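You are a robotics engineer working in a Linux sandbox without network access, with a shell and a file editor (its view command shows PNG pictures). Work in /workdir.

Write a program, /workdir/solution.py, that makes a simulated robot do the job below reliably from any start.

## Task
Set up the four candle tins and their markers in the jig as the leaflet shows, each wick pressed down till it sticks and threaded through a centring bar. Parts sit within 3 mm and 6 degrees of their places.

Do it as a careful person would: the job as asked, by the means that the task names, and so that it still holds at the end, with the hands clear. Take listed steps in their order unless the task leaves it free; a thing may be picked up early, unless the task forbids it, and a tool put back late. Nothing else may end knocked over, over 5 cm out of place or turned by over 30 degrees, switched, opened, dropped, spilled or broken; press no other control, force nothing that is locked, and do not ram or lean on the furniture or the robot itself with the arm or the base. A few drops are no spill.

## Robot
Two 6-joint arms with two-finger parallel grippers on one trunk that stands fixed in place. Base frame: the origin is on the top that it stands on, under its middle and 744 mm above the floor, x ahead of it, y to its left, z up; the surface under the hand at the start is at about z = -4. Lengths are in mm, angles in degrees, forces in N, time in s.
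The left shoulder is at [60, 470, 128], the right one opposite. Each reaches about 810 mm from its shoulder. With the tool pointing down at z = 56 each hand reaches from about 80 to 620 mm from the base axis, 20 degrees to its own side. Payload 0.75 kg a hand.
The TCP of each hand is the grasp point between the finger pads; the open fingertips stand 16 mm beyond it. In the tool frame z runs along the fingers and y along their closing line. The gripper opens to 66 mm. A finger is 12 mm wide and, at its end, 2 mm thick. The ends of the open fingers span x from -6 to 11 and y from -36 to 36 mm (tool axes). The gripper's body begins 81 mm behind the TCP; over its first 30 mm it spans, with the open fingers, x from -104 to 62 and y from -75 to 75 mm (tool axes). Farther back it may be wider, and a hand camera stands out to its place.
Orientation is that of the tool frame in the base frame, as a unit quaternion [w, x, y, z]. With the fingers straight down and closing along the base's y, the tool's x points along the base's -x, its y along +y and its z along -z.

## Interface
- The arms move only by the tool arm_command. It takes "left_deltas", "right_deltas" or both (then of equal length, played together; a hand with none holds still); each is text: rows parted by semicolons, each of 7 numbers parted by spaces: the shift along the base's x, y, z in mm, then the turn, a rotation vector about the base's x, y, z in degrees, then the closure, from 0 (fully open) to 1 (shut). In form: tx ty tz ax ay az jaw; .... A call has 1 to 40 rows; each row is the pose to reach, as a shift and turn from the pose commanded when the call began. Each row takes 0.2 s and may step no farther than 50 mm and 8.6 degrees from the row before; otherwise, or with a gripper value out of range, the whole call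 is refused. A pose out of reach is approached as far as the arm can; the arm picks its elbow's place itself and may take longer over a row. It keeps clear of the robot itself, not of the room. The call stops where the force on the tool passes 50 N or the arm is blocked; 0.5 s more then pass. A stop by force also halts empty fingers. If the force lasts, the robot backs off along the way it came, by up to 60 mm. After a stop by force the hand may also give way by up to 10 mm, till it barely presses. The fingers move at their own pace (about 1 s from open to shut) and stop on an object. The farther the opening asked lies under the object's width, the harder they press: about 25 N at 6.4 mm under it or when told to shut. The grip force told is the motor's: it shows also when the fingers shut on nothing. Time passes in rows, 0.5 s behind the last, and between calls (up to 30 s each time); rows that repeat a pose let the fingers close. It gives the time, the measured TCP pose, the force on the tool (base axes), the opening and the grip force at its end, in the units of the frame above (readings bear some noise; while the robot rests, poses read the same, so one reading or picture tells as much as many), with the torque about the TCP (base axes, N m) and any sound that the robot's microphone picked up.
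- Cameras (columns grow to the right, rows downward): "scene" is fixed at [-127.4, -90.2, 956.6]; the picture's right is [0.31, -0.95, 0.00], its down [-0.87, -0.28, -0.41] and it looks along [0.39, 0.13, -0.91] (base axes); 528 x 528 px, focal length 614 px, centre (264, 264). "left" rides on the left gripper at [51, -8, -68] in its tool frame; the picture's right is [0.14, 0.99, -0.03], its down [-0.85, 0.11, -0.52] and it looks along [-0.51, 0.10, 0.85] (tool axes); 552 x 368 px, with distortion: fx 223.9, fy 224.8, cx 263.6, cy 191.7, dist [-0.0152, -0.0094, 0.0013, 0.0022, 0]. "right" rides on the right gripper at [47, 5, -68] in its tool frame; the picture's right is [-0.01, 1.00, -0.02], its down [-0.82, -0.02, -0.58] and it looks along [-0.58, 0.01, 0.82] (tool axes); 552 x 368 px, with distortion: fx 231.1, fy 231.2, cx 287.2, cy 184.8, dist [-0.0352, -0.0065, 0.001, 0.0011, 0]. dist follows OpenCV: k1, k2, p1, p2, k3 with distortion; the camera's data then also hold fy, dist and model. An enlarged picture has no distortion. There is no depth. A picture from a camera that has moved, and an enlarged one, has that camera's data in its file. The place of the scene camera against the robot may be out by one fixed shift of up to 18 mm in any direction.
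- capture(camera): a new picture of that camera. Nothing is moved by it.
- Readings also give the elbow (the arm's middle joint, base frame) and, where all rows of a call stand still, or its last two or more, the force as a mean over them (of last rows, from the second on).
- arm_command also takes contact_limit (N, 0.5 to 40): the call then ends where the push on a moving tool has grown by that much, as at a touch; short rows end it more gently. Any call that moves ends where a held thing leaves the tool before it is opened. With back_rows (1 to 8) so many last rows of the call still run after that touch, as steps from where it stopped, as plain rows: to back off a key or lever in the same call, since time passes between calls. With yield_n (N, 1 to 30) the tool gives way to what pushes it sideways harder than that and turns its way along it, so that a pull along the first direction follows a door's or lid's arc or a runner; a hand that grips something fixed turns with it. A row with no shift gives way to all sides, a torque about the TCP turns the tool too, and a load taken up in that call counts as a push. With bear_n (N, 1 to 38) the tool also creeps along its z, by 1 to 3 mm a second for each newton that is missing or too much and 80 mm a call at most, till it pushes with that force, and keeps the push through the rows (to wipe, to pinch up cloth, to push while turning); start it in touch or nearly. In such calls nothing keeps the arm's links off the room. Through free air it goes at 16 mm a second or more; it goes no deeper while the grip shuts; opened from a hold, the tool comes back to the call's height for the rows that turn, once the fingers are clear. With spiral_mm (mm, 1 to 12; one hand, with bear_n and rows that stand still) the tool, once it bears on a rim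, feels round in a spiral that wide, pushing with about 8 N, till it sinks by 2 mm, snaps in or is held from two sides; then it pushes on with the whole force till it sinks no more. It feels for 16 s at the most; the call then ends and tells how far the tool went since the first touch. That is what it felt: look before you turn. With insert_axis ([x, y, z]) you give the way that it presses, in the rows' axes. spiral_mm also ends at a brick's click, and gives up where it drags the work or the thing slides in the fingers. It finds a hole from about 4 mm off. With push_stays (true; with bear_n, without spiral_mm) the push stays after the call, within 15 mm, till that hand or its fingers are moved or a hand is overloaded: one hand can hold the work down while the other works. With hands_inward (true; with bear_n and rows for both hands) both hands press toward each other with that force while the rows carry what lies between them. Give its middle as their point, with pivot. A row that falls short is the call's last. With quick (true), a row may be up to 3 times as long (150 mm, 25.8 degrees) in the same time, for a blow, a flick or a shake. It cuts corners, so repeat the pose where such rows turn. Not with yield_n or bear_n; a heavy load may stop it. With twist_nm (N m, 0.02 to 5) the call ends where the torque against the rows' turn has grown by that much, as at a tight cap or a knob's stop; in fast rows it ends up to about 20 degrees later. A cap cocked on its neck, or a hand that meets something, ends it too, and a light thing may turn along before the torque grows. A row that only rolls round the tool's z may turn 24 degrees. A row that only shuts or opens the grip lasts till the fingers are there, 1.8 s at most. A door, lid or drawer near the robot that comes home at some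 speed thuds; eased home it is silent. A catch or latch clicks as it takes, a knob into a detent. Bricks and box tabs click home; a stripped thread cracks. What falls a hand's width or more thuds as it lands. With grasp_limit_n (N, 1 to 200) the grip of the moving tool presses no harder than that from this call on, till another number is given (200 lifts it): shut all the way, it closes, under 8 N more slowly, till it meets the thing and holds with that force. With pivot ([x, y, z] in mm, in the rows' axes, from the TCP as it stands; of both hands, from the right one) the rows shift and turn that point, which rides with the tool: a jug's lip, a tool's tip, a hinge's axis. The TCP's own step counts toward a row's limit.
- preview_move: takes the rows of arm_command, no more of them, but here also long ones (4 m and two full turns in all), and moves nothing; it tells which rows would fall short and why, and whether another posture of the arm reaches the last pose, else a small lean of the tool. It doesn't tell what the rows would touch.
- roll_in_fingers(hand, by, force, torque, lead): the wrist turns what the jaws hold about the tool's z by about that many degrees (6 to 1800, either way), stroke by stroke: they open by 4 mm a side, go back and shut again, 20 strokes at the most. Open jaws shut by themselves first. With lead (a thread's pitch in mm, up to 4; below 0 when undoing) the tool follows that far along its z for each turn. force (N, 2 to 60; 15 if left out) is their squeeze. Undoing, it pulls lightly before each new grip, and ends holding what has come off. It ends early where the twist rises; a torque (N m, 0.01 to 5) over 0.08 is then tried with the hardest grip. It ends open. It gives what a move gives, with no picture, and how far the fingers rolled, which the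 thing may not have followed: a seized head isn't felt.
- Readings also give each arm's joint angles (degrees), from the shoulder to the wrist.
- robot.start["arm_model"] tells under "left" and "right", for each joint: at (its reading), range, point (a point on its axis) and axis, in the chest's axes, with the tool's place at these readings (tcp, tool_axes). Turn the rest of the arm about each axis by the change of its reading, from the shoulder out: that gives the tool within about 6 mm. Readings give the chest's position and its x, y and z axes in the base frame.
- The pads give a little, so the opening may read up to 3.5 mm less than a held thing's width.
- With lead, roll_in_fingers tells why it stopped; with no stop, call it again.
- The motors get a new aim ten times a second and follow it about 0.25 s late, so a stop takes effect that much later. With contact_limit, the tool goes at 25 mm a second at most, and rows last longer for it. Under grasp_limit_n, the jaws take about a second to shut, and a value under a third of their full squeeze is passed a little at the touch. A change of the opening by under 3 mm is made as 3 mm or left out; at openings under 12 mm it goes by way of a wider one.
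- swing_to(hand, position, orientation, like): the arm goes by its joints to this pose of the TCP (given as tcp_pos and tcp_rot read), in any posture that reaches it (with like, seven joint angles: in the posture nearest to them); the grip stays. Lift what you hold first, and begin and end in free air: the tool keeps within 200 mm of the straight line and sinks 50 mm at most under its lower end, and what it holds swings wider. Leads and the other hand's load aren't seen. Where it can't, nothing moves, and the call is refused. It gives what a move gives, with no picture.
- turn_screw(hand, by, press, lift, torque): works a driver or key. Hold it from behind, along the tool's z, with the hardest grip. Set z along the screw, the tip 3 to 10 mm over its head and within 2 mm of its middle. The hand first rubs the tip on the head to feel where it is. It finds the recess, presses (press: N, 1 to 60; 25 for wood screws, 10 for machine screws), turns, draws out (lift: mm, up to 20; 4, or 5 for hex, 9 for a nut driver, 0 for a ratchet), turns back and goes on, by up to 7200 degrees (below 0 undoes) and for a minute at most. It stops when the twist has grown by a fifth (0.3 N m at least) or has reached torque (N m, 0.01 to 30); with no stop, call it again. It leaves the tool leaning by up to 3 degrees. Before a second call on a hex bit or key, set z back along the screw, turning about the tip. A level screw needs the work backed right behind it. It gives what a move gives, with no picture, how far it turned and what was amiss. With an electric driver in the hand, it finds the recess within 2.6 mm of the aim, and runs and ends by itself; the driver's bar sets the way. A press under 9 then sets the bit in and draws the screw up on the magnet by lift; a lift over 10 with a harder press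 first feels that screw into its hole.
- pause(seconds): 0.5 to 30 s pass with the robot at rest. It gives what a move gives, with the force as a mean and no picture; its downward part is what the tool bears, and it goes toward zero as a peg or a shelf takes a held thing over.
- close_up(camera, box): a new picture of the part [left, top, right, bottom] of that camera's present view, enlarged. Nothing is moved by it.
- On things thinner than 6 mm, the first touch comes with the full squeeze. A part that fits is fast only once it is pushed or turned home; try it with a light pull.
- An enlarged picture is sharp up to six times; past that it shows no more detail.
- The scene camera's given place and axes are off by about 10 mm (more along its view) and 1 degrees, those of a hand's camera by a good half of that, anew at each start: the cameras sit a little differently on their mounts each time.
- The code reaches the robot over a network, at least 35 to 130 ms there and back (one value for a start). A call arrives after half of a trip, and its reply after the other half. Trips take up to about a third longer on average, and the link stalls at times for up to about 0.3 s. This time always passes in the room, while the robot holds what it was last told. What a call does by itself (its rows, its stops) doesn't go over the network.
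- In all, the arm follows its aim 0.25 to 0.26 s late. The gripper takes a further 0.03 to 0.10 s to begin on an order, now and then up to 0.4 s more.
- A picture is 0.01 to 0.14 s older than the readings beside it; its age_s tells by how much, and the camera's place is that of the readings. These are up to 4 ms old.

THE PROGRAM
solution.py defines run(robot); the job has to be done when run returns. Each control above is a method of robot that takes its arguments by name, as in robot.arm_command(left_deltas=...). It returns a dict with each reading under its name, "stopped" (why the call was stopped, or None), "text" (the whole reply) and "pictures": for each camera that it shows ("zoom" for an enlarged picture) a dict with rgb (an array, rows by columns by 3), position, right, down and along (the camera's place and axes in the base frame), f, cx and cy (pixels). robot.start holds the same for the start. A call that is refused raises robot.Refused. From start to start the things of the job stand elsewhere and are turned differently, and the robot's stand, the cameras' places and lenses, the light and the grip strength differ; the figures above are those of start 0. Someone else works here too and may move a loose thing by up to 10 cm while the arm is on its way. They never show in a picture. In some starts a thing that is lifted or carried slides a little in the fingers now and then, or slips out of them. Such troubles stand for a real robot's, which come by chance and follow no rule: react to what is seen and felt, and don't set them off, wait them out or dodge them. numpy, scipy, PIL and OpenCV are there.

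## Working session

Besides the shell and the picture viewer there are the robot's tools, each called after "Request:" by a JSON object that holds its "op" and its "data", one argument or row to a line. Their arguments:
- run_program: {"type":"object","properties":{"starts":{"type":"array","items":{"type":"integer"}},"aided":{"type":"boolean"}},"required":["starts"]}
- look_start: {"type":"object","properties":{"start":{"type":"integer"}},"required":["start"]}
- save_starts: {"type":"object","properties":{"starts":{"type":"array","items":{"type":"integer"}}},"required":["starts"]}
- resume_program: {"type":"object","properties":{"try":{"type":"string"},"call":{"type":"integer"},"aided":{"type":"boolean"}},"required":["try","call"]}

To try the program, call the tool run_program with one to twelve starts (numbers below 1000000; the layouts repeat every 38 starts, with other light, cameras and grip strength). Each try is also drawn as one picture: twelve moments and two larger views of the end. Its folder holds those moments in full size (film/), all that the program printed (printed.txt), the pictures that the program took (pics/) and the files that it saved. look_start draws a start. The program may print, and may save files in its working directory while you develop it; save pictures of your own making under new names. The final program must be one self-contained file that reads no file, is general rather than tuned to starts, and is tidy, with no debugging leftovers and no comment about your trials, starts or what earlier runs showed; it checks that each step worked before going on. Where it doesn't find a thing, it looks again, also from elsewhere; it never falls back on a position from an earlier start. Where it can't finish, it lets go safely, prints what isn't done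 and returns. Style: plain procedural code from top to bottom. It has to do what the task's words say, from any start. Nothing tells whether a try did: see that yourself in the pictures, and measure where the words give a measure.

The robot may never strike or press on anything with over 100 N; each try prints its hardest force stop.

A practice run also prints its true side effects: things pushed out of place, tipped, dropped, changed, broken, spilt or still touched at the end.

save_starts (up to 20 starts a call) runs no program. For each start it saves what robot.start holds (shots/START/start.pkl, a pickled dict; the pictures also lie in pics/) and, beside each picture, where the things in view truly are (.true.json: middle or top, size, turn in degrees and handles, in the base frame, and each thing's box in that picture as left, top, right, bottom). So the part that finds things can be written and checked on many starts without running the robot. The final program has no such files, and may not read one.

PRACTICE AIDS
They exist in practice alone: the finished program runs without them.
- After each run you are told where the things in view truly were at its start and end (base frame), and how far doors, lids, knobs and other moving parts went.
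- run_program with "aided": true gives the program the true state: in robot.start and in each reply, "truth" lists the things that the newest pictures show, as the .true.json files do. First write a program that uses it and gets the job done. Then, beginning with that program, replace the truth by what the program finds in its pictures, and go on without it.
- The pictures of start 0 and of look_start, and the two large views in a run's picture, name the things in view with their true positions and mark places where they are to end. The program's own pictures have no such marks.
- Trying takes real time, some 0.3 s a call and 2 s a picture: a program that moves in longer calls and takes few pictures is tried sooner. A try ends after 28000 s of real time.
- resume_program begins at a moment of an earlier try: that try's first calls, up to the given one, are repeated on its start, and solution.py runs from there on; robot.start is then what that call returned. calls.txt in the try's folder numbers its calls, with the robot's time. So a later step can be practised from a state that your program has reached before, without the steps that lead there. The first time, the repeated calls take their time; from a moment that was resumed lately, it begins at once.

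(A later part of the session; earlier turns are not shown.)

```bash
cd /workdir && cat src/40_shapes.py dev/t_tinface.py; cat /tmp/b.py; cat dev/lib.py dev/ed.py dev/t_id.py dev/t_idlog.py
```

```text
# ---------------------------------------------------------------- the kit's shapes

# Sizes are those of a kit of scale 1; the scale of the kit at hand is measured.
# The jig's frame lies in the middle of its top, with x toward the marker holes.
JIG_HALF = np.array([115.0, 85.0])
JIG_HEIGHT, POCKET_RADIUS, POCKET_DEPTH, HOLE_RADIUS = 30.0, 28.1, 11.6, 5.1
POCKETS = [(x, y) for y in (45, -45) for x in (-70, 20)]
HOLES = [(88, 45), (88, -45)]
BOARD_HALF, BOARD_HEIGHT = np.array([95.0, 125.0]), 18.0
# A part's frame lies in its middle, with z up as it sits in the jig. Each kind is a list of convex pieces.
BAR_FOOT = np.r_[box((14.5, 21), (-6.5, 6.5), -8), box((14.5, 23.8), (-6.5, 6.5), -3)]
CORNERS = {
    "tin": [lathe((25, -21), (27.3, -19), (27.6, 21))],
    "tin wall": [carry(turn("z", angle + np.array([0, 22.5, 45])), box((26, 27.6), 0, (-21, 21))).reshape(-1, 3)
                 for angle in range(0, 360, 45)],
    "marker": [lathe((9.5, -7.5), (11, -6), (11, 14.3), (8, 18.5)), lathe((3, -18.5), (4.7, -16.5), (4.7, -7.5))],
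    "wick": [lathe((1.4, -36.5), (1.4, 38)), lathe((7.5, -38), (7.5, -36.5))],
    "bar": [np.r_[box((-36, 36), (-9, 9), -3), box((-36, 36), (-9, 9), 8)], BAR_FOOT, BAR_FOOT * [-1, 1, 1]],
    "jig": [box((-115, 115), (-85, 85), (-JIG_HEIGHT, 0))],
    "board": [box((-95, 95), (-125, 125), (-BOARD_HEIGHT, 0))],
    "leaflet": [np.r_[box((0, 193), (-210, 210), 0), box(141, (-210, 210), 265)]],
}


def scale_of(kind):
    return 1.0 if kind == "leaflet" else WORLD["scale"]


def line_edge(start, end, outward, spacing=3.0):
    """An edge is an array of samples, each with place, direction and outward direction."""
    start, end = np.array(start, float), np.array(end, float)
    count = max(2, int(norm(end - start) / spacing))
    places = start + (end - start) * ((np.arange(count) + 0.5) / count)[:, None]
    return np.stack(np.broadcast_arrays(places, end - start, outward), 1)


def ring_edge(corners, spacing=3.0):
    corners = np.array(corners, float)
    return np.concatenate([line_edge(a, b, a + b - 2 * corners.mean(0), spacing)
                           for a, b in zip(corners, np.roll(corners, 1, 0))])


def rectangle(half, z=0.0):
    return np.c_[np.array(half) * [[1, 1], [-1, 1], [-1, -1], [1, -1]], np.full(4, z)]


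def circle_edge(centre, radius, count):
    frames = turn("z", np.arange(count) * 360 / count)[:, :3]
    return np.stack([centre + radius * frames[..., 0], frames[..., 1], frames[..., 0]], 1)


def jig_edges(eye):
    """The jig's edges as seen from the eye. Outward is from lit wood to the darker side."""
    edges = [ring_edge(rectangle(JIG_HALF), 4)]
    for centre in POCKETS + HOLES:
        rim = circle_edge([*centre, 0], *((POCKET_RADIUS, 48) if centre in POCKETS else (HOLE_RADIUS, 20)))
        rim = rim[np.sum((rim[:, 0] - eye) * rim[:, 2], 1) > 0.15 * eye[2]]
        edges.append(rim * [[1], [1], [-1]])
        if centre in POCKETS:
            floor = rim - [[0, 0, POCKET_DEPTH], [0, 0, 0], [0, 0, 0]]
            exits = floor[:, 0] + (eye - floor[:, 0]) * POCKET_DEPTH / (eye[2] + POCKET_DEPTH)
            edges.append(floor[norm(exits[:, :2] - centre, axis=1) < POCKET_RADIUS - 1.5])
    return np.concatenate(edges)


def flank_edges(eye, radius, low, high, spacing=3.0):
    """The two outlines of a cylinder round the z axis."""
    angle = np.degrees(np.arccos(radius / max(norm(eye[:2]), radius)))
    ways = turn("z", heading(eye) + np.array([angle, -angle]))[:, :3, 0]
    spacing /= max(norm(unit(eye)[:2]), 0.1)
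    return np.concatenate([line_edge(radius * way + low * UP, radius * way + high * UP, way, spacing) for way in ways])


def half_of(eye, circle, side):
    """The near (1) or the far (-1) half of a circle."""
    return circle[np.sum((eye - circle[:, 0]) * circle[:, 2], 1) * side > 0]


def end_edge(eye, radius, z, count, facing):
    """What shows of the circle that ends a cylinder, where that end faces up (1) or down (-1)."""
    edge = circle_edge([0, 0, z], radius, count)
    return edge if (eye[2] - z) * facing > 0 else half_of(eye, edge, 1)


def seen_through(eye, edge, radius, z):
    """Which samples of an edge are seen through a circle round the z axis."""
    rays = eye - edge[:, 0]
    part = (z - edge[:, 0, 2]) / (rays[:, 2] + 1e-9)
    return (part > 0) & (norm(edge[:, 0, :2] + rays[:, :2] * part[:, None], axis=1) < radius)


def tin_edges(eye):
    floor = np.r_[circle_edge([0, 0, -18.8], 26, 10), circle_edge([0, 0, -19.5], 12.4, 16)]
    lip = circle_edge([0, 0, 20.8], 25.4, 40) if eye[2] > 0 else circle_edge([0, 0, -21], 25, 40)
    return np.r_[flank_edges(eye, 27.15, -19, 18), end_edge(eye, 27.4, 20.1, 48, 1), end_edge(eye, 27.15, -19, 48, -1),
                 lip, floor[seen_through(eye, floor, 24.5, 21)]]


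def marker_edges(eye):
    peg = np.r_[flank_edges(eye, 4.7, -16.5, -8, 1.5), end_edge(eye, 3, -18.5, 8, -1)]
    shoulder = half_of(eye, circle_edge([0, 0, 14.3], 11, 28), -1)
    shoulder = shoulder[np.sum((eye - shoulder[:, 0]) * (shoulder[:, 2] + [0, 0, 0.72]), 1) > 0]
    return np.r_[flank_edges(eye, 11, -6, 14, 2), end_edge(eye, 8, 18.5, 24, 1), end_edge(eye, 11, -6, 32, -1),
                 shoulder, peg[~seen_through(eye, peg, 11.5, -6)]]


def wick_edges(eye):
    tip = half_of(eye, circle_edge([0, 0, 37.7], 1.3, 12), -np.sign(eye[2] - 38))
    return np.r_[flank_edges(eye, 1.4, -31, 38), end_edge(eye, 7.5, -36.5, 24, 1), tip]


def block_edges(corners, spacing):
    """The twelve edges of a block, from the four corners of its bottom and the four of its top."""
    low, high = corners[[0, 1, 3, 2]], corners[[4, 5, 7, 6]]
    uprights = [line_edge(a, b, a, spacing) for a, b in zip(low, high)]
    edges = np.concatenate([ring_edge(low, spacing), ring_edge(high, spacing), *uprights])
    edges[:, 2] = (edges[:, 0] - corners.mean(0)) / np.ptp(corners, axis=0)
    return edges


BAR_EDGES = np.concatenate([block_edges(corners, 3.5) for corners in CORNERS["bar"]])
BAR_EDGES = BAR_EDGES[(BAR_EDGES[:, 0, 2] != -3) | (BAR_EDGES[:, 2, 2] < 0)]
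BAR_PIECES = [(solid(corners), shift()) for corners in CORNERS["bar"]]


def bar_edges(eye):
    hole = circle_edge([0, 0, 8.01], 2.4, 10) if eye[2] > 0 else circle_edge([0, 0, -3.01], 5.8, 14)
    edges = np.r_[BAR_EDGES, hole] if abs(unit(eye)[2]) > 0.25 else BAR_EDGES
    return edges[~hidden(eye, edges[:, 0] + 0.2 * edges[:, 2], BAR_PIECES)]


def board_edges(eye):
    return ring_edge(rectangle(BOARD_HALF), 8)


def leaflet_edges(eye):
    return ring_edge([[0, -210, 1], [0, 210, 1], [141, 210, 265], [141, -210, 265]], 12)


EDGES = {"jig": jig_edges, "tin": tin_edges, "marker": marker_edges, "wick": wick_edges, "bar": bar_edges,
         "board": board_edges, "leaflet": leaflet_edges}


exec(open('dev/lib.py').read())
import re
D=[]
def add(run,label,pose,views):
    S=[]
    for v in views:
        g=cv2.GaussianBlur(np.log(v['rgb'].mean(2)+5),(0,0),1)
        r=np.arange(0,29,.5); P=carry(pose,(np.array([carry(turn('z',np.arange(0,360,7.5)),[x,0,21]) for x in r])*WORLD['scale']).reshape(-1,3))
        val=sample(g,project(v,P)); val[~inside(v,project(v,P))|screened(v,P)]=np.nan
        S.append((val.reshape(len(r),-1),angle_between(v['pose'][:3,3]-pose[:3,3],pose[:3,2])))
    scr=fixed_solids()+standing_solids('jig','board')
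    a=[agreement('tin',track('tin',q,views,LEEWAY['tin'],scr)[0],shift([0]),views,.8,scr)[0]/len(views) for q in(pose,pose@turn('x',180))]
    D.append((run,label,S,a,[v['n'] for v in views],pose))
for run in FULL[int(sys.argv[1])::2]:
    V=load(run); state(CHECK[min(k for k in CHECK if k[1]=='fill')])
    for l in open(f'runs/{run}/log.txt'):
        m=re.match(r'\[\d+ c(\d+) v(\d+)\] +identify tin .* #3 = (\w+) tin\[(.*)\]t(.*)',l)
        if not m or float(m[5])>5: continue
        views=[LazyView(v) for v in V[int(m[2])-3:int(m[2])]]; p=np.array(m[4].split(),float); T=[x for x in TRUTH[views[-1]['n']] or [] if x['name'].endswith('tin')]
        tilt=min(T,key=lambda x:norm(x['centre']-p))['tilt'] if T else 0
        add(run,m[3]+(' closed' if tilt>90 else ' open'),shift(*p),views)
    if run=='018_start48':
        P=shift(185.3,-38.6,30.5); W=[LazyView(v) for v in V if v['call']>323 and inside(v,project(v,P[:3,3]),60) and norm(v['pose'][:3,3]-P[:3,3])/v['f']<.45 and 'lower' not in v['tag']]
        for k in range(0,min(len(W),45)-2,3): add(run,'black closed',P,W[k:k+3])
pickle.dump(D,open(f'/tmp/tf{sys.argv[1]}.pkl','wb'))
import pickle,numpy as np,warnings; warnings.simplefilter('ignore')
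np.set_printoptions(precision=3,suppress=True,linewidth=200)
D=pickle.load(open('/tmp/tf0.pkl','rb'))+pickle.load(open('/tmp/tf1.pkl','rb'))
r=np.arange(0,29,.5)[:,None]; a=np.radians(np.arange(0,360,7.5)); x=r*np.cos(a); y=r*np.sin(a)
def rough(v):
    m=np.isfinite(v)&(r<21.5)&(r>2)
    if m.sum()<900: return np.nan
    A=np.c_[np.ones(m.sum()),x[m],y[m],x[m]**2,y[m]**2,x[m]*y[m]]; return np.std(v[m]-A@np.linalg.lstsq(A,v[m])[0])
def rim(v): return np.nanmean(v[50:55].max(0)-v[43:47].mean(0))
for lab in sorted({d[1] for d in D}):
    X=np.array([(np.nanmedian([rough(v) for v,_ in d[2]]),np.nanmedian([rim(v) for v,_ in d[2]]),d[3][0]-d[3][1]) for d in D if d[1]==lab])
    print(lab,len(X)); print(np.nanpercentile(X,[0,3,10,50,90,100],axis=0).T)
import sys,glob,pickle,time,json,os
sys.path.insert(0,'/workdir/dev')
from plot import *
for _f in sorted(glob.glob('/workdir/src/*.py')): exec(compile(open(_f).read(),_f,'exec'))
np.set_printoptions(precision=2,suppress=True,linewidth=200)
class LazyView(dict):
    def __missing__(self,k):
        if k=='rgb': self[k]=np.float32(cv2.imread(self['file'])[...,::-1]); return self[k]
        raise KeyError(k)
TRUTH=[]; FITS=[]; CHECK={}
def state(b):
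    A,W=pickle.loads(b); ARMS.clear(); ARMS.update(A); WORLD.update(W); _fix()
def _fix():
    [t.setdefault('warmth',2.0*('gold' in t['sort'])) for t in WORLD.get('things',[])]; WORLD.setdefault('surveyed',True); WORLD['things']=[t for t in WORLD.get('things',[]) if t['kind']!='unseen']
def load(run):
    V,A,W,*R=pickle.load(open(f'/workdir/runs/{run}/log.pkl','rb'))
    ARMS.clear();ARMS.update(A);WORLD.clear();WORLD.update(W);_fix(); TRUTH[:]=R[0] if R else []; FITS[:]=R[1] if len(R)>1 else []; CHECK.clear(); CHECK.update(R[2] if len(R)>2 else {})
    for v in V:
        v.setdefault('slack',.01)
        if 'screens' not in v: v['screens']=finger_solids(v['tool'],v['width'])
    F=sorted(glob.glob(f'/workdir/runs/{run}/pics/*_zoom.png'),key=lambda f:int(f.split('/')[-1].split('_')[0]))
    assert len(F)==len(V),(len(F),len(V))
    return [LazyView({k:x for k,x in v.items() if k!='rgb'},file=f) for v,f in zip(V,F)]
def bgr(v,g=1): return np.uint8(255*(v['rgb'][...,::-1]/255)**g).copy()
def dots(im,v,P,col=(0,255,255),z=1):
    for u in project(v,np.reshape(P,(-1,3))):
        if abs(u).max()<3000: cv2.circle(im,tuple(np.int32(((u+.5)*z-.5)*16)),10,col,-1,cv2.LINE_AA,4)
def rect(v,T,a,b,ra,rb,k,tick=10,g=.6,off=(0,0,0)):
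    A,B=np.meshgrid(np.arange(ra[0],ra[1],1/k),np.arange(rb[1],rb[0],-1/k)); P=A[...,None]*np.array(a)+B[...,None]*np.array(b)+off
    im=sample(bgr(v,g),project(v,carry(T,P.reshape(-1,3)))).reshape(A.shape+(3,)).copy(); o=im.copy()
    for x in np.arange(np.ceil(ra[0]/tick)*tick,ra[1],tick):
        u=int(round((x-ra[0])*k)); cv2.line(o,(u,0),(u,9999),(0,255,255)); [cv2.putText(i,f'{x:g}',(u-8,10),0,.35,(255,0,0)) for i in(im,o)]
    for y in np.arange(np.ceil(rb[0]/tick)*tick,rb[1],tick):
        u=int(round((rb[1]-y)*k)); cv2.line(o,(0,u),(9999,u),(0,255,255)); [cv2.putText(i,f'{y:g}',(0,u+3),0,.35,(255,0,0)) for i in(im,o)]
    return cv2.addWeighted(im,.75,o,.25,0)
RUNS=['009_start17','009_start13']+[f'010_start{n}' for n in (1,2,4,5,7,10,11,20,23,25)]
def truths():
    T=list({(x['name'],tuple(x['centre'])):dict(x) for t in TRUTH if t for x in t}.values())
    j=[x for x in T if x['name']=='wicking jig'][0]; off=WORLD['jig'][:3,3]-j['centre']-[0,0,15*WORLD['scale']]
    for x in T: x['p']=x['centre']+off; x['kind']=x['name'].split()[-1]
    return T
def poses():
    O={}
    for k in (0,1): O.update(pickle.load(open(f'/workdir/dev/poses{k}.pkl','rb')))
    return O
def overlay(v,kind,P,half=None,size=400,g=.7,screens=()):
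    p,n,off,px=match_edges(kind,P,v,.8,screens); half=half or dict(tin=40,marker=22,wick=42,bar=42).get(kind,200)
    c=project(v,P[:3,3]); h=half*v['f']/carry(inv(v['pose']),P[:3,3])[2]; k=size/2/h
    im=cv2.warpAffine(bgr(v,g),np.array([[k,0,size/2-k*c[0]],[0,k,size/2-k*c[1]]]),(size,size),flags=cv2.INTER_CUBIC)
    for u,o in zip(project(v,carry(P,p)),off): cv2.circle(im,tuple(np.int32(((u-c)*k+size/2)*16)),20,(0,255,0) if abs(o)<.55 else (255,0,255),-1,cv2.LINE_AA,4)
    return im
def world(r):
    V=load(r); W={}
    for k in (0,1): W.update(pickle.load(open(f'/workdir/dev/worlds{k}.pkl','rb')))
    WORLD['things']=W[r]
    for h in HANDS: ARMS[h]['joints']=joints_for(h,shift(240, -370 * SIDE[h], 200) @ pointing(75 * SIDE[h], 12))
    return V
def lean(T): return angle_between(T[:3,2],-UP)
def brief(m):
    return f"{m['kind'][0]}{m['hand'][0].upper()}{m['cost']:.0f}({lean(m['start']@inv(m['hold'])):.0f},{lean(m['goal']@inv(m['hold'])):.0f})"+('' if m['final'] else '>%d,%d,%s'%(*m['goal'][:2,3],'xyz'[abs(m['goal'][2,:3]).argmax()]+'-+'[int(m['goal'][2,:3].sum()>0)]))
FULL=[os.path.basename(os.path.dirname(f)) for f in sorted(glob.glob('/workdir/runs/*/log.txt')) if f>='/workdir/runs/011']
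def start_truths(V):
    n=min([i for i,v in enumerate(V) if 'fill' in v['tag']]+[len(V)]); full=TRUTH[:]; TRUTH[:]=full[:n]; T=truths(); TRUTH[:]=full; return T,n
def surveys(run):
    """yields tile views with WORLD things = what was finally found"""
    if run in RUNS:
        V=world(run); yield [v for v in V if isinstance(v['tag'],str) and v['tag'].startswith('tile')],V
    else:
        V=load(run); first=min(k for k in CHECK if k[1]=='fill')
        for c,n in sorted(CHECK):
            if n=='survey' and c<first[0]:
                state(CHECK[first]); yield [v for v in V if v['call']>c][:24],[v for v in V if v['call']<=first[0]]
import glob
def sub(a,b,count=1):
    hits=[p for p in glob.glob('/workdir/src/*.py') if a in open(p).read()]
    assert len(hits)==1,(a,hits); s=open(hits[0]).read(); assert count==0 or s.count(a)==count,(a,s.count(a)); open(hits[0],'w').write(s.replace(a,b))
def fn(name,text):
    import re
    for p in glob.glob('/workdir/src/*.py'):
        s=open(p).read(); m=re.search(r'^def %s\(.*?(?=^\S|\Z)'%name,s,re.S|re.M)
        if m: open(p,'w').write(s[:m.start()]+(text.strip('\n')+'\n\n\n' if text else '')+s[m.end():]); return
    raise KeyError(name)
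exec(open('dev/lib.py').read())
run=sys.argv[1]; V=load(run); rows=[]
_note=note
def note(kind,pose,views):
    r=_note(kind,pose,views); print(kind,pose[:3,3],'z',pose[:3,2],r is not None)
    rows.append(np.hstack([overlay(v,kind,pose,60,330) for v in (views*3)[:3]])); return r
for c in map(int,sys.argv[2:]):
    state(CHECK[c,'identify']); kind,place,ns=CHECK[c,'args']; identify(kind,place,[V[n] for n in ns])
    T=TRUTH[ns[-1]]
    if T: print('   true',[(x['centre'],x['tilt']) for x in T if kind in x['name'] and norm(x['centre']-place)<70])
cv2.imwrite('/tmp/m.png',np.vstack(rows))
exec(open('dev/lib.py').read())
import re
_cord=is_cord; A=[]
def is_cord(pose,views):
    A.append(agreement("wick", pose, shift([0]), views, 0.8, surroundings())[0]); return _cord(pose,views)
for run in [r for r in FULL if r<'016'][int(sys.argv[1])::2]:
    V=load(run); first=min(k for k in CHECK if k[1]=='fill'); o=[]; A.clear(); n=0
    for l in open(f'runs/{run}/log.txt'):
        m=re.match(r'\[\d+ c(\d+) v(\d+)\] +identify (\w+) \[(.*?)\] #3 = (.*)',l)
        if not m or int(m[1])>first[0] or m[5]=='None' or n>=14: continue
        state(CHECK[first]); kind=m[3]; place=np.array(m[4].split(),float); n+=1
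        t=min(things(kind),key=lambda t:norm(t['pose'][:3,3]-place)); forget(t)
        r=identify(kind,place,[LazyView(v) for v in V[int(m[2])-3:int(m[2])]])
        if r is None or not is_at(kind,r['pose'],t['pose'],1.2,2) or r['sort']!=t['sort']: o.append(f"c{m[1]} {kind} "+('None' if r is None else f"{norm((r['pose']-t['pose'])[:3,3]):.1f}mm t{angle_between(t['pose'][:3,2],UP):.1f}->{angle_between(r['pose'][:3,2],UP):.1f}"))
    print(run,n,f'minagr {min(A):.0f}',*o,flush=True)
```

```bash
cd /workdir && cat src/10_geometry.py src/20_arm.py src/30_camera.py src/35_solids.py src/60_travel.py
```

```text
"""Sets up four candle tins in the wicking jig, with their wicks, centring bars and scent markers.

The arms are first calibrated on the jig with their own cameras. All things are then found by fitting
their shapes to the edges in the hands' pictures. Each part is looked at before it is gripped, while it
is held and after it has been let go; one that has moved or slipped is sought and taken again.
"""
import cv2
import numpy as np
from numpy.linalg import inv, norm
from scipy.linalg import block_diag
from scipy.ndimage import gaussian_filter
from scipy.optimize import least_squares
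from scipy.spatial import ConvexHull
from scipy.spatial.transform import Rotation

# Lengths are in mm and angles in degrees. Poses are 4 x 4 matrices, often stacked.
HANDS = ("left", "right")
SIDE = {"left": -1, "right": 1}
OTHER = {"left": "right", "right": "left"}
UP = np.array([0.0, 0.0, 1.0])
ARMS = {}    # for each hand: joint readings, motor aims, grip and calibration
WORLD = {}   # the robot, and what has been found out about the table and the things on it


# ---------------------------------------------------------------- geometry

def shift(x=0.0, y=0.0, z=0.0):
    place = np.stack(np.broadcast_arrays(x, y, z), -1)
    pose = np.tile(np.eye(4), place.shape[:-1] + (1, 1))
    pose[..., :3, 3] = place
    return pose


def turn(axis, angle):
    angle = np.radians(angle)
    i, j = {"x": (1, 2), "y": (2, 0), "z": (0, 1)}[axis]
    pose = np.tile(np.eye(4), np.shape(angle) + (1, 1))
    pose[..., i, i] = pose[..., j, j] = np.cos(angle)
    pose[..., j, i] = np.sin(angle)
    pose[..., i, j] = -np.sin(angle)
    return pose


def to_pose(vector):
    """The pose of a shift and a rotation vector."""
    pose = shift(*vector.T[:3])
    pose[..., :3, :3] = Rotation.from_rotvec(vector[..., 3:], degrees=True).as_matrix()
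    return pose


def to_vector(pose):
    return np.concatenate([pose[..., :3, 3], Rotation.from_matrix(pose[..., :3, :3]).as_rotvec(degrees=True)], -1)


def carry(pose, points):
    """Points of a pose's own frame, in the frame that the pose is given in."""
    points = np.asarray(points, float)
    if points.ndim == 1:
        return pose[..., :3, :3] @ points + pose[..., :3, 3]
    return points @ np.swapaxes(pose[..., :3, :3], -1, -2) + pose[..., None, :3, 3]


def unit(vectors):
    return vectors / (norm(vectors, axis=-1, keepdims=True) + 1e-9)


def angle_between(a, b):
    return np.degrees(np.arccos(np.clip(np.sum(unit(a) * unit(b), -1), -1, 1)))


def heading(vector):
    return np.degrees(np.arctan2(vector[..., 1], vector[..., 0]))


def level(pose, height):
    return shift(*pose[:2, 3], height) @ turn("z", heading(pose[:3, 0]))


def pointing(yaw, pitch=0.0, roll=0.0):
    """A tool orientation: fingers down, leaning by pitch toward yaw, the camera looking that way."""
    return turn("z", yaw) @ turn("x", roll) @ turn("y", 180 - np.asarray(pitch))


# ---------------------------------------------------------------- the arms

UPPER_ARM, FOREARM, HAND, ELBOW_KINK = 305.85, 300.0, 199.8, 11.227
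JOINT_LOW = np.array([-120, -55, 24, -140, 14, -168])
JOINT_HIGH = np.array([120, 66, 158, 140, 121, 168])
SAG = np.array([0, 0.16, 0.16, 0.4, 0.43, 0])             # degrees for each N m of weight
PLAY = np.array([0.34, 0.12, 0.32, 0.14, 0.12, 0.31])     # degrees that friction holds a joint back
PLAY_PER_LOAD = np.array([0, 0.089, 0.038, 0, 0.06, 0])


def links(joints):
    """The frames at shoulder, elbow, wrist (before and after its bend) and TCP, from the shoulder."""
    q = np.moveaxis(np.asarray(joints), -1, 0)
    shoulder = turn("z", q[0]) @ turn("y", q[1] + ELBOW_KINK)
    elbow = shoulder @ shift(z=UPPER_ARM) @ turn("y", q[2] - ELBOW_KINK)
    wrist = elbow @ shift(z=FOREARM) @ turn("z", q[3])
    palm = wrist @ turn("y", q[4]) @ turn("z", q[5])
    return shoulder, elbow, wrist, palm, palm @ shift(z=HAND)


def joint_axes(joints):
    """A point on each joint's axis, and its direction."""
    shoulder, elbow, wrist, palm, _ = links(joints)
    points = np.array([frame[:3, 3] for frame in (shoulder, shoulder, elbow, wrist, wrist, wrist)])
    return points, np.array([[0, 0, 1], shoulder[:3, 1], elbow[:3, 1], elbow[:3, 2], wrist[:3, 1], palm[:3, 2]])


def levers(joints, point):
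    """How far a point on the hand goes for a degree of each joint (6 x 3)."""
    points, axes = joint_axes(joints)
    return np.radians(np.cross(axes, point - points))


def weight_torque(joints):
    """The torque in N m that the arm's own weight puts on each joint."""
    _, elbow, _, palm, _ = links(joints)
    masses = ((2, 0.8, elbow[:3, 3] * 0.67), (3, 0.75, carry(elbow, [0, 0, 165])), (6, 0.8, carry(palm, [-15, 0, 95])))
    return sum(np.degrees(levers(joints, centre)[:, 2]) * -9.81e-3 * mass * (np.arange(6) < count)
               for count, mass, centre in masses)


def tool_pose(hand, joints=None):
    """Where the tool truly is at these joint readings."""
    arm = ARMS[hand]
    return arm["base"] @ links((arm["joints"] if joints is None else joints) + arm["offsets"])[-1]


def joints_for(hand, tool):
    """The joint readings that put the tool there. Out of reach, the elbow comes out straight."""
    arm = ARMS[hand]
    tool = inv(arm["base"]) @ tool
    wrist = carry(tool, [0, 0, -HAND])
    stretch = (np.sum(wrist ** 2, -1) - UPPER_ARM ** 2 - FOREARM ** 2) / (2 * UPPER_ARM * FOREARM)
    bend = np.arccos(np.clip(stretch, -1, 1))
    lean = angle_between(wrist, UP) - np.degrees(np.arctan2(FOREARM * np.sin(bend), UPPER_ARM + FOREARM * np.cos(bend)))
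    bend = np.degrees(bend)
    rest = turn("y", -lean - bend) @ turn("z", -heading(wrist)) @ tool
    return np.stack([heading(wrist), lean - ELBOW_KINK, bend + ELBOW_KINK, heading(rest[..., :3, 2]),
                     np.degrees(np.arccos(np.clip(rest[..., 2, 2], -1, 1))),
                     heading(rest[..., 2, :2] * [-1, 1])], -1) - arm["offsets"]


def joint_margin(joints):
    return np.minimum(joints - JOINT_LOW, JOINT_HIGH - joints).min(-1)


def take_readings(reply):
    """Keeps the joint readings, made finer by the TCP reading, and the openings, and listens for a wick's pad."""
    WORLD["stuck"] |= "snap" in reply["text"]
    for hand, arm in ARMS.items():
        joints = np.delete(reply[hand + "_joint angles"], 2) * arm["signs"]
        tcp = links(joints)[-1][:3, 3]
        lever = levers(joints, tcp)
        miss = np.array(reply[hand + "_tcp_pos"]) - arm["shoulder"] - tcp
        arm["joints"] = joints + lever @ np.linalg.solve(lever.T @ lever + 10 * np.eye(3), miss)
        arm["width"] = reply[hand + "_width"]


def aim_for(hand, joints, way):
    """The motor aims that bring the joints there against weight and friction, moving the given way."""
    load = weight_torque(joints)
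    return joints - SAG * load + way * (PLAY + PLAY_PER_LOAD * abs(load)) + ARMS[hand]["bias"]


def command(control, **arguments):
    """Calls one of the robot's moving controls. Gives its reply, or None if it was refused."""
    try:
        reply = getattr(WORLD["robot"], control)(**arguments)
    except WORLD["robot"].Refused:
        return None
    take_readings(reply)
    return reply


def anchor(hand):
    """Commands the present pose outright, since rows count from a command that can't be read."""
    arm = ARMS[hand]
    arm["aim"] = aim_for(hand, arm["joints"], 0)
    tool = links(arm["aim"])[-1]
    command("swing_to", hand=hand, position=(tool[:3, 3] + arm["shoulder"]).tolist(),
            orientation=np.roll(Rotation.from_matrix(tool[:3, :3]).as_quat(), 1).tolist(),
            like=np.insert(arm["aim"] * arm["signs"], 2, 0).tolist())


def send(hand, aims):
    """Plays a list of motor aims. False if the robot broke the move off."""
    arm = ARMS[hand]
    steps = [arm["aim"]]
    for aim in aims:
        step = to_vector(inv(links(steps[-1])[-1]) @ links(aim)[-1])
        count = int(max(norm(step[:3]) / 46, norm(step[3:]) / 8.2)) + 1
        steps.extend(np.linspace(steps[-1], aim, count + 1)[1:])
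    for first in range(1, len(steps), 40):
        origin = links(steps[first - 1])[-1]
        rows = [np.r_[tool[:3, 3] - origin[:3, 3], to_vector(tool @ inv(origin))[3:], arm["jaw"]]
                for tool in links(steps[first:first + 40])[-1]]
        text = "; ".join(" ".join(f"{value:.3f}" for value in row) for row in rows)
        reply = command("arm_command", **{hand + "_deltas": text})
        if reply is None or reply["stopped"] or "out of reach" in reply["text"]:
            anchor(hand)
            return False
    arm["aim"] = steps[-1]
    return True


def follow(hand, path, rest=0, learn=True):
    """Moves through a list of joint readings and stays at the last for some rows."""
    arm = ARMS[hand]
    start = arm["joints"]
    ways = np.clip(np.diff([start, *path], axis=0) / 0.03, -1, 1)
    aims = [aim_for(hand, joints, way) for joints, way in zip(path, ways)]
    if not send(hand, aims + aims[-1:] * rest):
        return False
    if learn:
        arm["bias"] = arm["bias"] + 0.15 * np.clip(path[-1] - arm["joints"], -0.4, 0.4) * abs(ways[-1])
    return True


def timed(hand, corners, pace):
    """A joint path through the corners, one entry a row, that starts and ends gently."""
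    fine = np.concatenate([np.linspace(a, b, 20) for a, b in zip(corners, corners[1:])])
    tools = tool_pose(hand, fine)
    turns = Rotation.from_matrix(tools[:, :3, :3])
    rows = np.maximum(norm(np.diff(tools[:, :3, 3], axis=0), axis=1) / pace,
                      np.degrees((turns[1:] * turns[:-1].inv()).magnitude()) / 7.2)
    rows = np.r_[0, np.cumsum(rows + 1e-6)]
    count = int(rows[-1] + 1.2 * min(rows[-1], 1)) + 1
    speed = np.minimum(1, 0.35 * np.minimum(np.arange(count) + 1.5, np.arange(count, 0, -1)))
    moments = np.cumsum(speed) / speed.sum() * rows[-1]
    return list(np.stack([np.interp(moments, rows, column) for column in fine.T], -1))


def glide(hand, tool, pace=12.0, learn=True):
    """Moves the TCP in a straight line."""
    start = tool_pose(hand)
    step = to_vector(inv(start) @ tool)
    corners = joints_for(hand, np.array([start @ to_pose(step * part) for part in np.linspace(0, 1, 6)]))
    if joint_margin(corners).min() < -5:
        return False
    return follow(hand, timed(hand, corners, pace), learn=learn)


def set_grip(hand, opening):
    """Opens or shuts the fingers, with the aims in the middle of the joints' play so that the arm stays."""
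    arm = ARMS[hand]
    arm["jaw"] = float(np.clip(1 - opening / 66, 0, 1))
    rows = 3 + int(abs(arm["width"] - opening) / 12)
    return send(hand, [aim_for(hand, arm["joints"], 0)] * rows)


def wake(robot):
    """Sets up the records of the world and the arms from the first readings."""
    WORLD.clear()
    WORLD.update(robot=robot, things=[], surveyed=False, stuck=False, dice=np.random.default_rng(0))
    WORLD.update(scale=0.96, table=-4.0)   # first guesses; the calibration measures both
    for hand in HANDS:
        shoulder = np.array(robot.start["arm_model"][hand]["point"][1]) + np.round(robot.start["chest position"])
        sign = SIDE[hand]
        ARMS[hand] = dict(shoulder=shoulder, signs=np.array([sign, 1, 1, sign, 1, sign]), base=shift(*shoulder),
                          offsets=np.zeros(6), lens_error=np.eye(4), bias=np.zeros(6), jaw=0.0, held=None)
    take_readings(robot.start)
    for hand, arm in ARMS.items():
        picture = robot.start["pictures"][hand]
        arm["mount"] = inv(tool_pose(hand)) @ given_pose(picture)
        arm["lens"] = dict(f=picture["f"], centre=np.array([picture["cx"], picture["cy"]]),
                           size=np.array(picture["rgb"].shape[1::-1]))
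        anchor(hand)


# ---------------------------------------------------------------- pictures

def given_pose(picture):
    pose = shift(*picture["position"])
    pose[:3, :3] = Rotation.from_matrix(np.c_[picture["right"], picture["down"], picture["along"]]).as_matrix()
    return pose


def camera_pose(hand, tool):
    return tool @ ARMS[hand]["mount"] @ ARMS[hand]["lens_error"]


def project(view, points):
    seen = carry(inv(view["pose"]), points)
    return seen[..., :2] / np.maximum(seen[..., 2:], 1) * view["f"] + view["centre"]


def inside(view, pixels, border=2):
    return ((pixels >= border) & (pixels <= view["size"] - 1 - border)).all(-1)


def sample(image, pixels):
    """The image's values at an array of pixel positions."""
    flat = np.float32(pixels).reshape(-1, 2)
    padded = np.pad(flat, ((0, 1000 - len(flat) % 1000), (0, 0))).reshape(-1, 1000, 2)
    values = cv2.remap(image, padded, None, cv2.INTER_LINEAR, borderMode=cv2.BORDER_REPLICATE)
    return values.reshape((-1,) + image.shape[2:])[:len(flat)].reshape(pixels.shape[:-1] + image.shape[2:])


def shoot(hand, points, margin):
    """An enlarged picture of the points, with a margin in mm round them, and the camera's true pose."""
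    arm = ARMS[hand]
    tool = tool_pose(hand)
    whole = dict(arm["lens"], pose=camera_pose(hand, tool))
    points = np.reshape(points, (-1, 3))
    pixels = np.clip(project(whole, points), 0, whole["size"])
    half = np.ptp(pixels, axis=0) / 2 + margin * whole["f"] / max(carry(inv(whole["pose"]), points)[:, 2].mean(), 40)
    half = whole["size"] * np.clip((half / whole["size"]).max(), 1 / 12, 1 / 2)
    middle = np.clip((pixels.min(0) + pixels.max(0)) / 2, half, whole["size"] - half)
    window = np.r_[middle - half, middle + half].round().astype(int).tolist()
    picture = WORLD["robot"].close_up(camera=hand, box=window)["pictures"]["zoom"]
    mount = inv(shift(*arm["shoulder"]) @ links(arm["joints"])[-1]) @ given_pose(picture)
    return dict(rgb=np.float32(picture["rgb"]), f=picture["f"], centre=np.array([picture["cx"], picture["cy"]]) - 0.5,
                size=np.array(picture["rgb"].shape[1::-1]), pose=tool @ mount @ arm["lens_error"], slack=0.01,
                joints=arm["joints"], mount=mount, screens=finger_solids(tool, arm["width"]) + other_arm_solids(hand))


# ---------------------------------------------------------------- convex solids, for clearance and sight

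def solid(*corners):
    """The convex hull of groups of corners, with planes that bound it from many sides."""
    corners = np.concatenate(corners)
    hull = ConvexHull(corners)
    fan = turn("z", np.arange(16) * 22.5)[:, :3, 0]
    normals = np.concatenate([hull.equations[:, :3]] + [np.roll(fan, count, 1) for count in range(3)])
    normals = np.unique(normals.round(3) + 0.0, axis=0)
    middle = (corners.min(0) + corners.max(0)) / 2
    return dict(corners=corners[hull.vertices], normals=normals, reach=(corners @ normals.T).max(0),
                middle=middle, radius=norm(corners - middle, axis=1).max())


def box(xs, ys, zs):
    return np.stack(np.meshgrid(xs, ys, zs), -1).reshape(-1, 3) * 1.0


def lathe(*profile):
    """Corners round the z axis, from pairs of radius and height."""
    return np.concatenate([carry(turn("z", np.arange(16) * 22.5), [radius, 0, z]) for radius, z in profile])


def beyond(body, points):
    """How far the points lie outside each plane of a solid."""
    return points @ body["normals"].T - body["reach"]


def gaps(movers, obstacles, most=40.0):
    """The least distance between two lists of placed solids, for each pose of the first list."""
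    least = np.full(len(movers[0][1]), most)
    middles = np.array([carry(poses, body["middle"]) for body, poses in movers])
    radii = np.array([[body["radius"]] for body, _ in movers])
    for other, place in obstacles:
        near = norm(middles - carry(place, other["middle"]), axis=2) - radii - other["radius"] < least
        near &= least > -5
        near[near] = beyond(other, carry(inv(place), middles[near])).max(1) < (least + radii)[near]
        for (body, poses), chosen in zip(movers, near):
            if chosen.any():
                relative = inv(place) @ poses[chosen]
                gap = np.maximum(beyond(other, carry(relative, body["corners"])).min(1).max(1),
                                 beyond(body, carry(inv(relative), other["corners"])).min(1).max(1))
                least[chosen] = np.minimum(least[chosen], gap)
    return least


def hidden(eyes, points, obstacles):
    """Which of the lines from eyes to points pass through a placed solid."""
    eyes, points = np.broadcast_arrays(eyes, points)
    rays, result = unit(points - eyes), np.zeros(len(points), bool)
    for body, place in obstacles:
        offset = carry(place, body["middle"]) - eyes
        near = np.sum(offset ** 2, 1) - np.sum(offset * rays, 1) ** 2 < body["radius"] ** 2
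        if near.any():
            start, end = beyond(body, carry(inv(place), [eyes[near], points[near]]))
            cut = start / np.where(start == end, 1e-9, start - end)
            result[near] |= np.where(start >= end, cut, 0).max(1) < np.where(start < end, cut, 1).min(1)
    return result


# The finger's y counts from its pad. Then come the fingers' rail, the camera, its bracket and the motor.
FINGER = solid(box((-1.5, 9), (0, 2.2), 16), box((-7.5, 12.5), (1.2, 9.5), 0), box((-22, 20), (4, 25), -33),
               box((-28, 29), (6, 27), -50), box((-21, 21), (7, 27), -81))
PALM = [solid(box((-24, 30), (-75, 75), (-81, -110)), box(-39, (-35, 35), (-81, -110))),
        solid(box((30, 66), (-22, 22), (-66, -102))),
        solid(box((-120, -40), (-28, 28), (-93, -142))),
        solid(box((-42, 30), (-38, 38), (-110, -235)))]
UPPER_ARM_BODY = solid(box((-35, 35), (-50, 50), 0), box((-90, 30), (-50, 50), 330))
FOREARM_BODY = solid(box((-28, 28), (-42, 42), (0, 320)))
ARM_FOOT = [solid(box((-228, 106), (-111, 111), (-20, 1))), solid(lathe((106, 0), (106, 10))),
            solid(lathe((70, 0), (70, 85), (50, 175))), solid(box((-205, -70), (-60, 60), (0, 55)))]
POLE = [solid(lathe((56, -20), (56, 20), (30, 60))), solid(lathe((26, 0), (26, 900)))]
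TABLE = solid(box((-300, 900), (-900, 900), (-100, 0)))
# Where the parts and the leaflet may stand; the hands keep out of there till the table has been surveyed.
UNSEEN = [(solid(box((-100, 600), (-500, 500), (0, 85))), shift()),
          (solid(box((420, 700), (-280, 380), 0), box((560, 700), (-280, 380), 270)), shift())]


def finger_solids(tools, opening):
    return [(FINGER, tools @ np.diag([1, side, 1, 1]) @ shift(y=opening / 2)) for side in (1, -1)]


def arm_solids(hand, joints, opening):
    shoulder, elbow, _, _, tool = (ARMS[hand]["base"] @ frame for frame in links(joints + ARMS[hand]["offsets"]))
    gripper = finger_solids(tool, opening) + [(body, tool) for body in PALM]
    return gripper + [(FOREARM_BODY, elbow), (UPPER_ARM_BODY, shoulder)]


def other_arm_solids(hand):
    return arm_solids(OTHER[hand], ARMS[OTHER[hand]]["joints"], ARMS[OTHER[hand]]["width"])


def thing_solids(kind, pose):
    """A thing as a list of placed solids: pairs of a solid and its pose."""
    key = "solids", kind, WORLD["scale"]
    if key not in WORLD:
        WORLD[key] = [solid(corners * scale_of(kind)) for corners in CORNERS[kind]]
    return [(body, pose) for body in WORLD[key]]


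def standing_solids(*kinds):
    return [placed for thing in WORLD["things"] if not kinds or thing["kind"] in kinds
            for placed in thing_solids(thing["kind"], thing["pose"])]


def fixed_solids():
    return ([(TABLE, shift(z=WORLD["table"]))] + [(body, shift()) for body in POLE]
            + [(body, shift(*arm["base"][:2, 3])) for arm in ARMS.values() for body in ARM_FOOT])


def surroundings(*without):
    """The solids that may be in a hand's way, or in the way of its sight."""
    solids = fixed_solids()
    for thing in WORLD["things"]:
        if not any(thing is other for other in without):
            solids += thing_solids("tin wall" if thing["kind"] == "tin" else thing["kind"], thing["pose"])
    return solids


def clearance(hand, joints, opening, held=None, without=None):
    """How far the fingers and their load keep from everything else in each posture. The rest needs more room."""
    movers, obstacles = arm_solids(hand, joints, opening), surroundings(without) + other_arm_solids(hand)
    obstacles += [] if WORLD["surveyed"] else UNSEEN
    load = thing_solids(held["kind"], movers[2][1] @ held["hold"]) if held else []
    least = np.minimum(gaps(movers[:2] + load, obstacles), gaps(movers[2:-1], obstacles, 46.0) - 6)
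    for body, frames in movers[-2:]:
        own = [(part, inv(frames) @ poses) for part, poses in movers[2:5] + load]
        least = np.minimum(least, 3 * gaps(own, [(body, shift())], 20.0) - 15)
    return least


# ---------------------------------------------------------------- getting about, and looking

SAFE_HEIGHT = 125   # over the table; there the fingers pass over any part, even one that has been moved unseen


def route_cost(hand, corners):
    """The length of a joint path, with a surcharge where it passes close to things. Infinite if it's blocked."""
    arm = ARMS[hand]
    if joint_margin(np.array(corners[1:])).min() < -2:
        return np.inf
    path = np.concatenate([np.linspace(a, b, int(norm((b - a) * [3, 3, 3, 1.5, 1.5, 1]) / 6) + 2)
                           for a, b in zip(corners, corners[1:])])
    free = clearance(hand, path, arm["width"], arm["held"])
    tcps = tool_pose(hand, path)[:, :3, 3]
    needed = np.minimum(*(free[end] - 3 + 0.1 * np.maximum(norm(tcps - tcps[end], axis=1) - 60, 0) for end in (0, -1)))
    if (free < np.minimum(needed, 15)).any():
        return np.inf
    skimming = norm(np.diff(tcps[:, :2], axis=0), axis=1) @ (tcps[1:, 2] < WORLD["table"] + SAFE_HEIGHT)
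    return len(path) + np.sum(np.maximum(32 - free, 0) ** 2) / 25 + skimming / 2


def travel(hand, tool, pace=38):
    """Takes the tool to a pose by a free way. False if there is none, or if the move was broken off."""
    start, end = ARMS[hand]["joints"], joints_for(hand, tool)
    rises, falls = ([joints_for(hand, shift(z=z) @ pose) for z in (40, 80, 130)] for pose in (tool_pose(hand), tool))
    routes = [[start, end]]
    costs = [route_cost(hand, routes[0])]
    if costs[0] > norm((end - start) * [3, 3, 3, 1.5, 1.5, 1]) / 6 + 6:
        routes += [[start, via, end] for via in rises + falls] + [[start, a, b, end] for a in rises for b in falls]
        costs = [route_cost(hand, route) for route in routes]
    if np.isinf(min(costs)):
        vias = np.linspace((start + end) / 2, joints_for(hand, parking(hand)), 100)
        vias += WORLD["dice"].normal([0, -10, 0, 0, 0, 0], [15, 15, 20, 15, 15, 30], vias.shape)
        routes = [[start, *rises[count % 4:][:1], via, *falls[count // 4 % 4:][:1], end]
                  for count, via in enumerate(vias)]
        costs = [route_cost(hand, route) for route in routes]
    if np.isinf(min(costs)):
        return False
    route = routes[np.argmin(costs)]
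    return follow(hand, [row for leg in zip(route, route[1:]) for row in timed(hand, leg, pace)], rest=1)


def viewpoints(hand, target, nearest, farthest, count):
    """Random postures, well clear of things, in which the hand's camera sees the target past the fingers."""
    arm = ARMS[hand]
    least, most = [-170, -48, -22, -0.45, -0.3, nearest], [170, 18, 22, -0.28, 0.3, farthest]
    yaw, pitch, roll, up, side, distance = WORLD["dice"].uniform(least, most, (12 * count, 6)).T
    ahead = carry(arm["mount"], unit(np.c_[side, up, np.ones(len(up))]) * distance[:, None])
    tools = shift(*target) @ pointing(heading(target - arm["shoulder"]) + yaw, pitch, roll) @ shift(*-ahead.T)
    joints = joints_for(hand, tools)
    high = tool_pose(hand, joints)[:, 2, 3] > WORLD["table"] + SAFE_HEIGHT
    joints = joints[high & (joint_margin(joints) > 3)][:count]
    return joints[clearance(hand, joints, 66) > 35]


def face(hand, target, earlier, distance, slant=33):
    """Brings the camera to see a place from a side other than that of the earlier views. False if there's no way."""
    joints = viewpoints(hand, target, 0.85 * distance, 1.35 * distance, 400)
    eyes = camera_pose(hand, tool_pose(hand, joints))[:, :3, 3]
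    askew = abs(angle_between(eyes - target, UP) - slant)
    apart = [angle_between(eyes - target, view["pose"][:3, 3] - target) for view in earlier]
    novelty = np.min([np.full(len(eyes), 48), *apart], 0)
    merit = novelty - 0.8 * np.maximum(askew - 7, 0) - 0.08 * norm(joints - ARMS[hand]["joints"], axis=1)
    merit -= 40 * hidden(eyes, target + 45 * unit(eyes - target), surroundings() + other_arm_solids(hand))
    return any(travel(hand, tool_pose(hand, joints[index])) for index in np.argsort(-merit)[:4])


def nearer_hand(point):
    return min(HANDS, key=lambda hand: norm(point - ARMS[hand]["shoulder"]))


def parking(hand):
    """A tool pose to the side, from where the camera watches the middle of the table."""
    return shift(240, -370 * SIDE[hand], 200) @ pointing(75 * SIDE[hand], 12)


def park(*hands):
    for hand in hands:
        if norm(joints_for(hand, parking(hand)) - ARMS[hand]["joints"]) > 8:
            travel(hand, parking(hand))


def look_round(target, margin, count, distance=230):
    """Pictures of a place from several sides, by the nearer hand."""
    hand, views = nearer_hand(target), []
    park(OTHER[hand])
    for _ in range(count):
        if face(hand, target, views, distance):
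            views.append(shoot(hand, target, margin))
    return views
```

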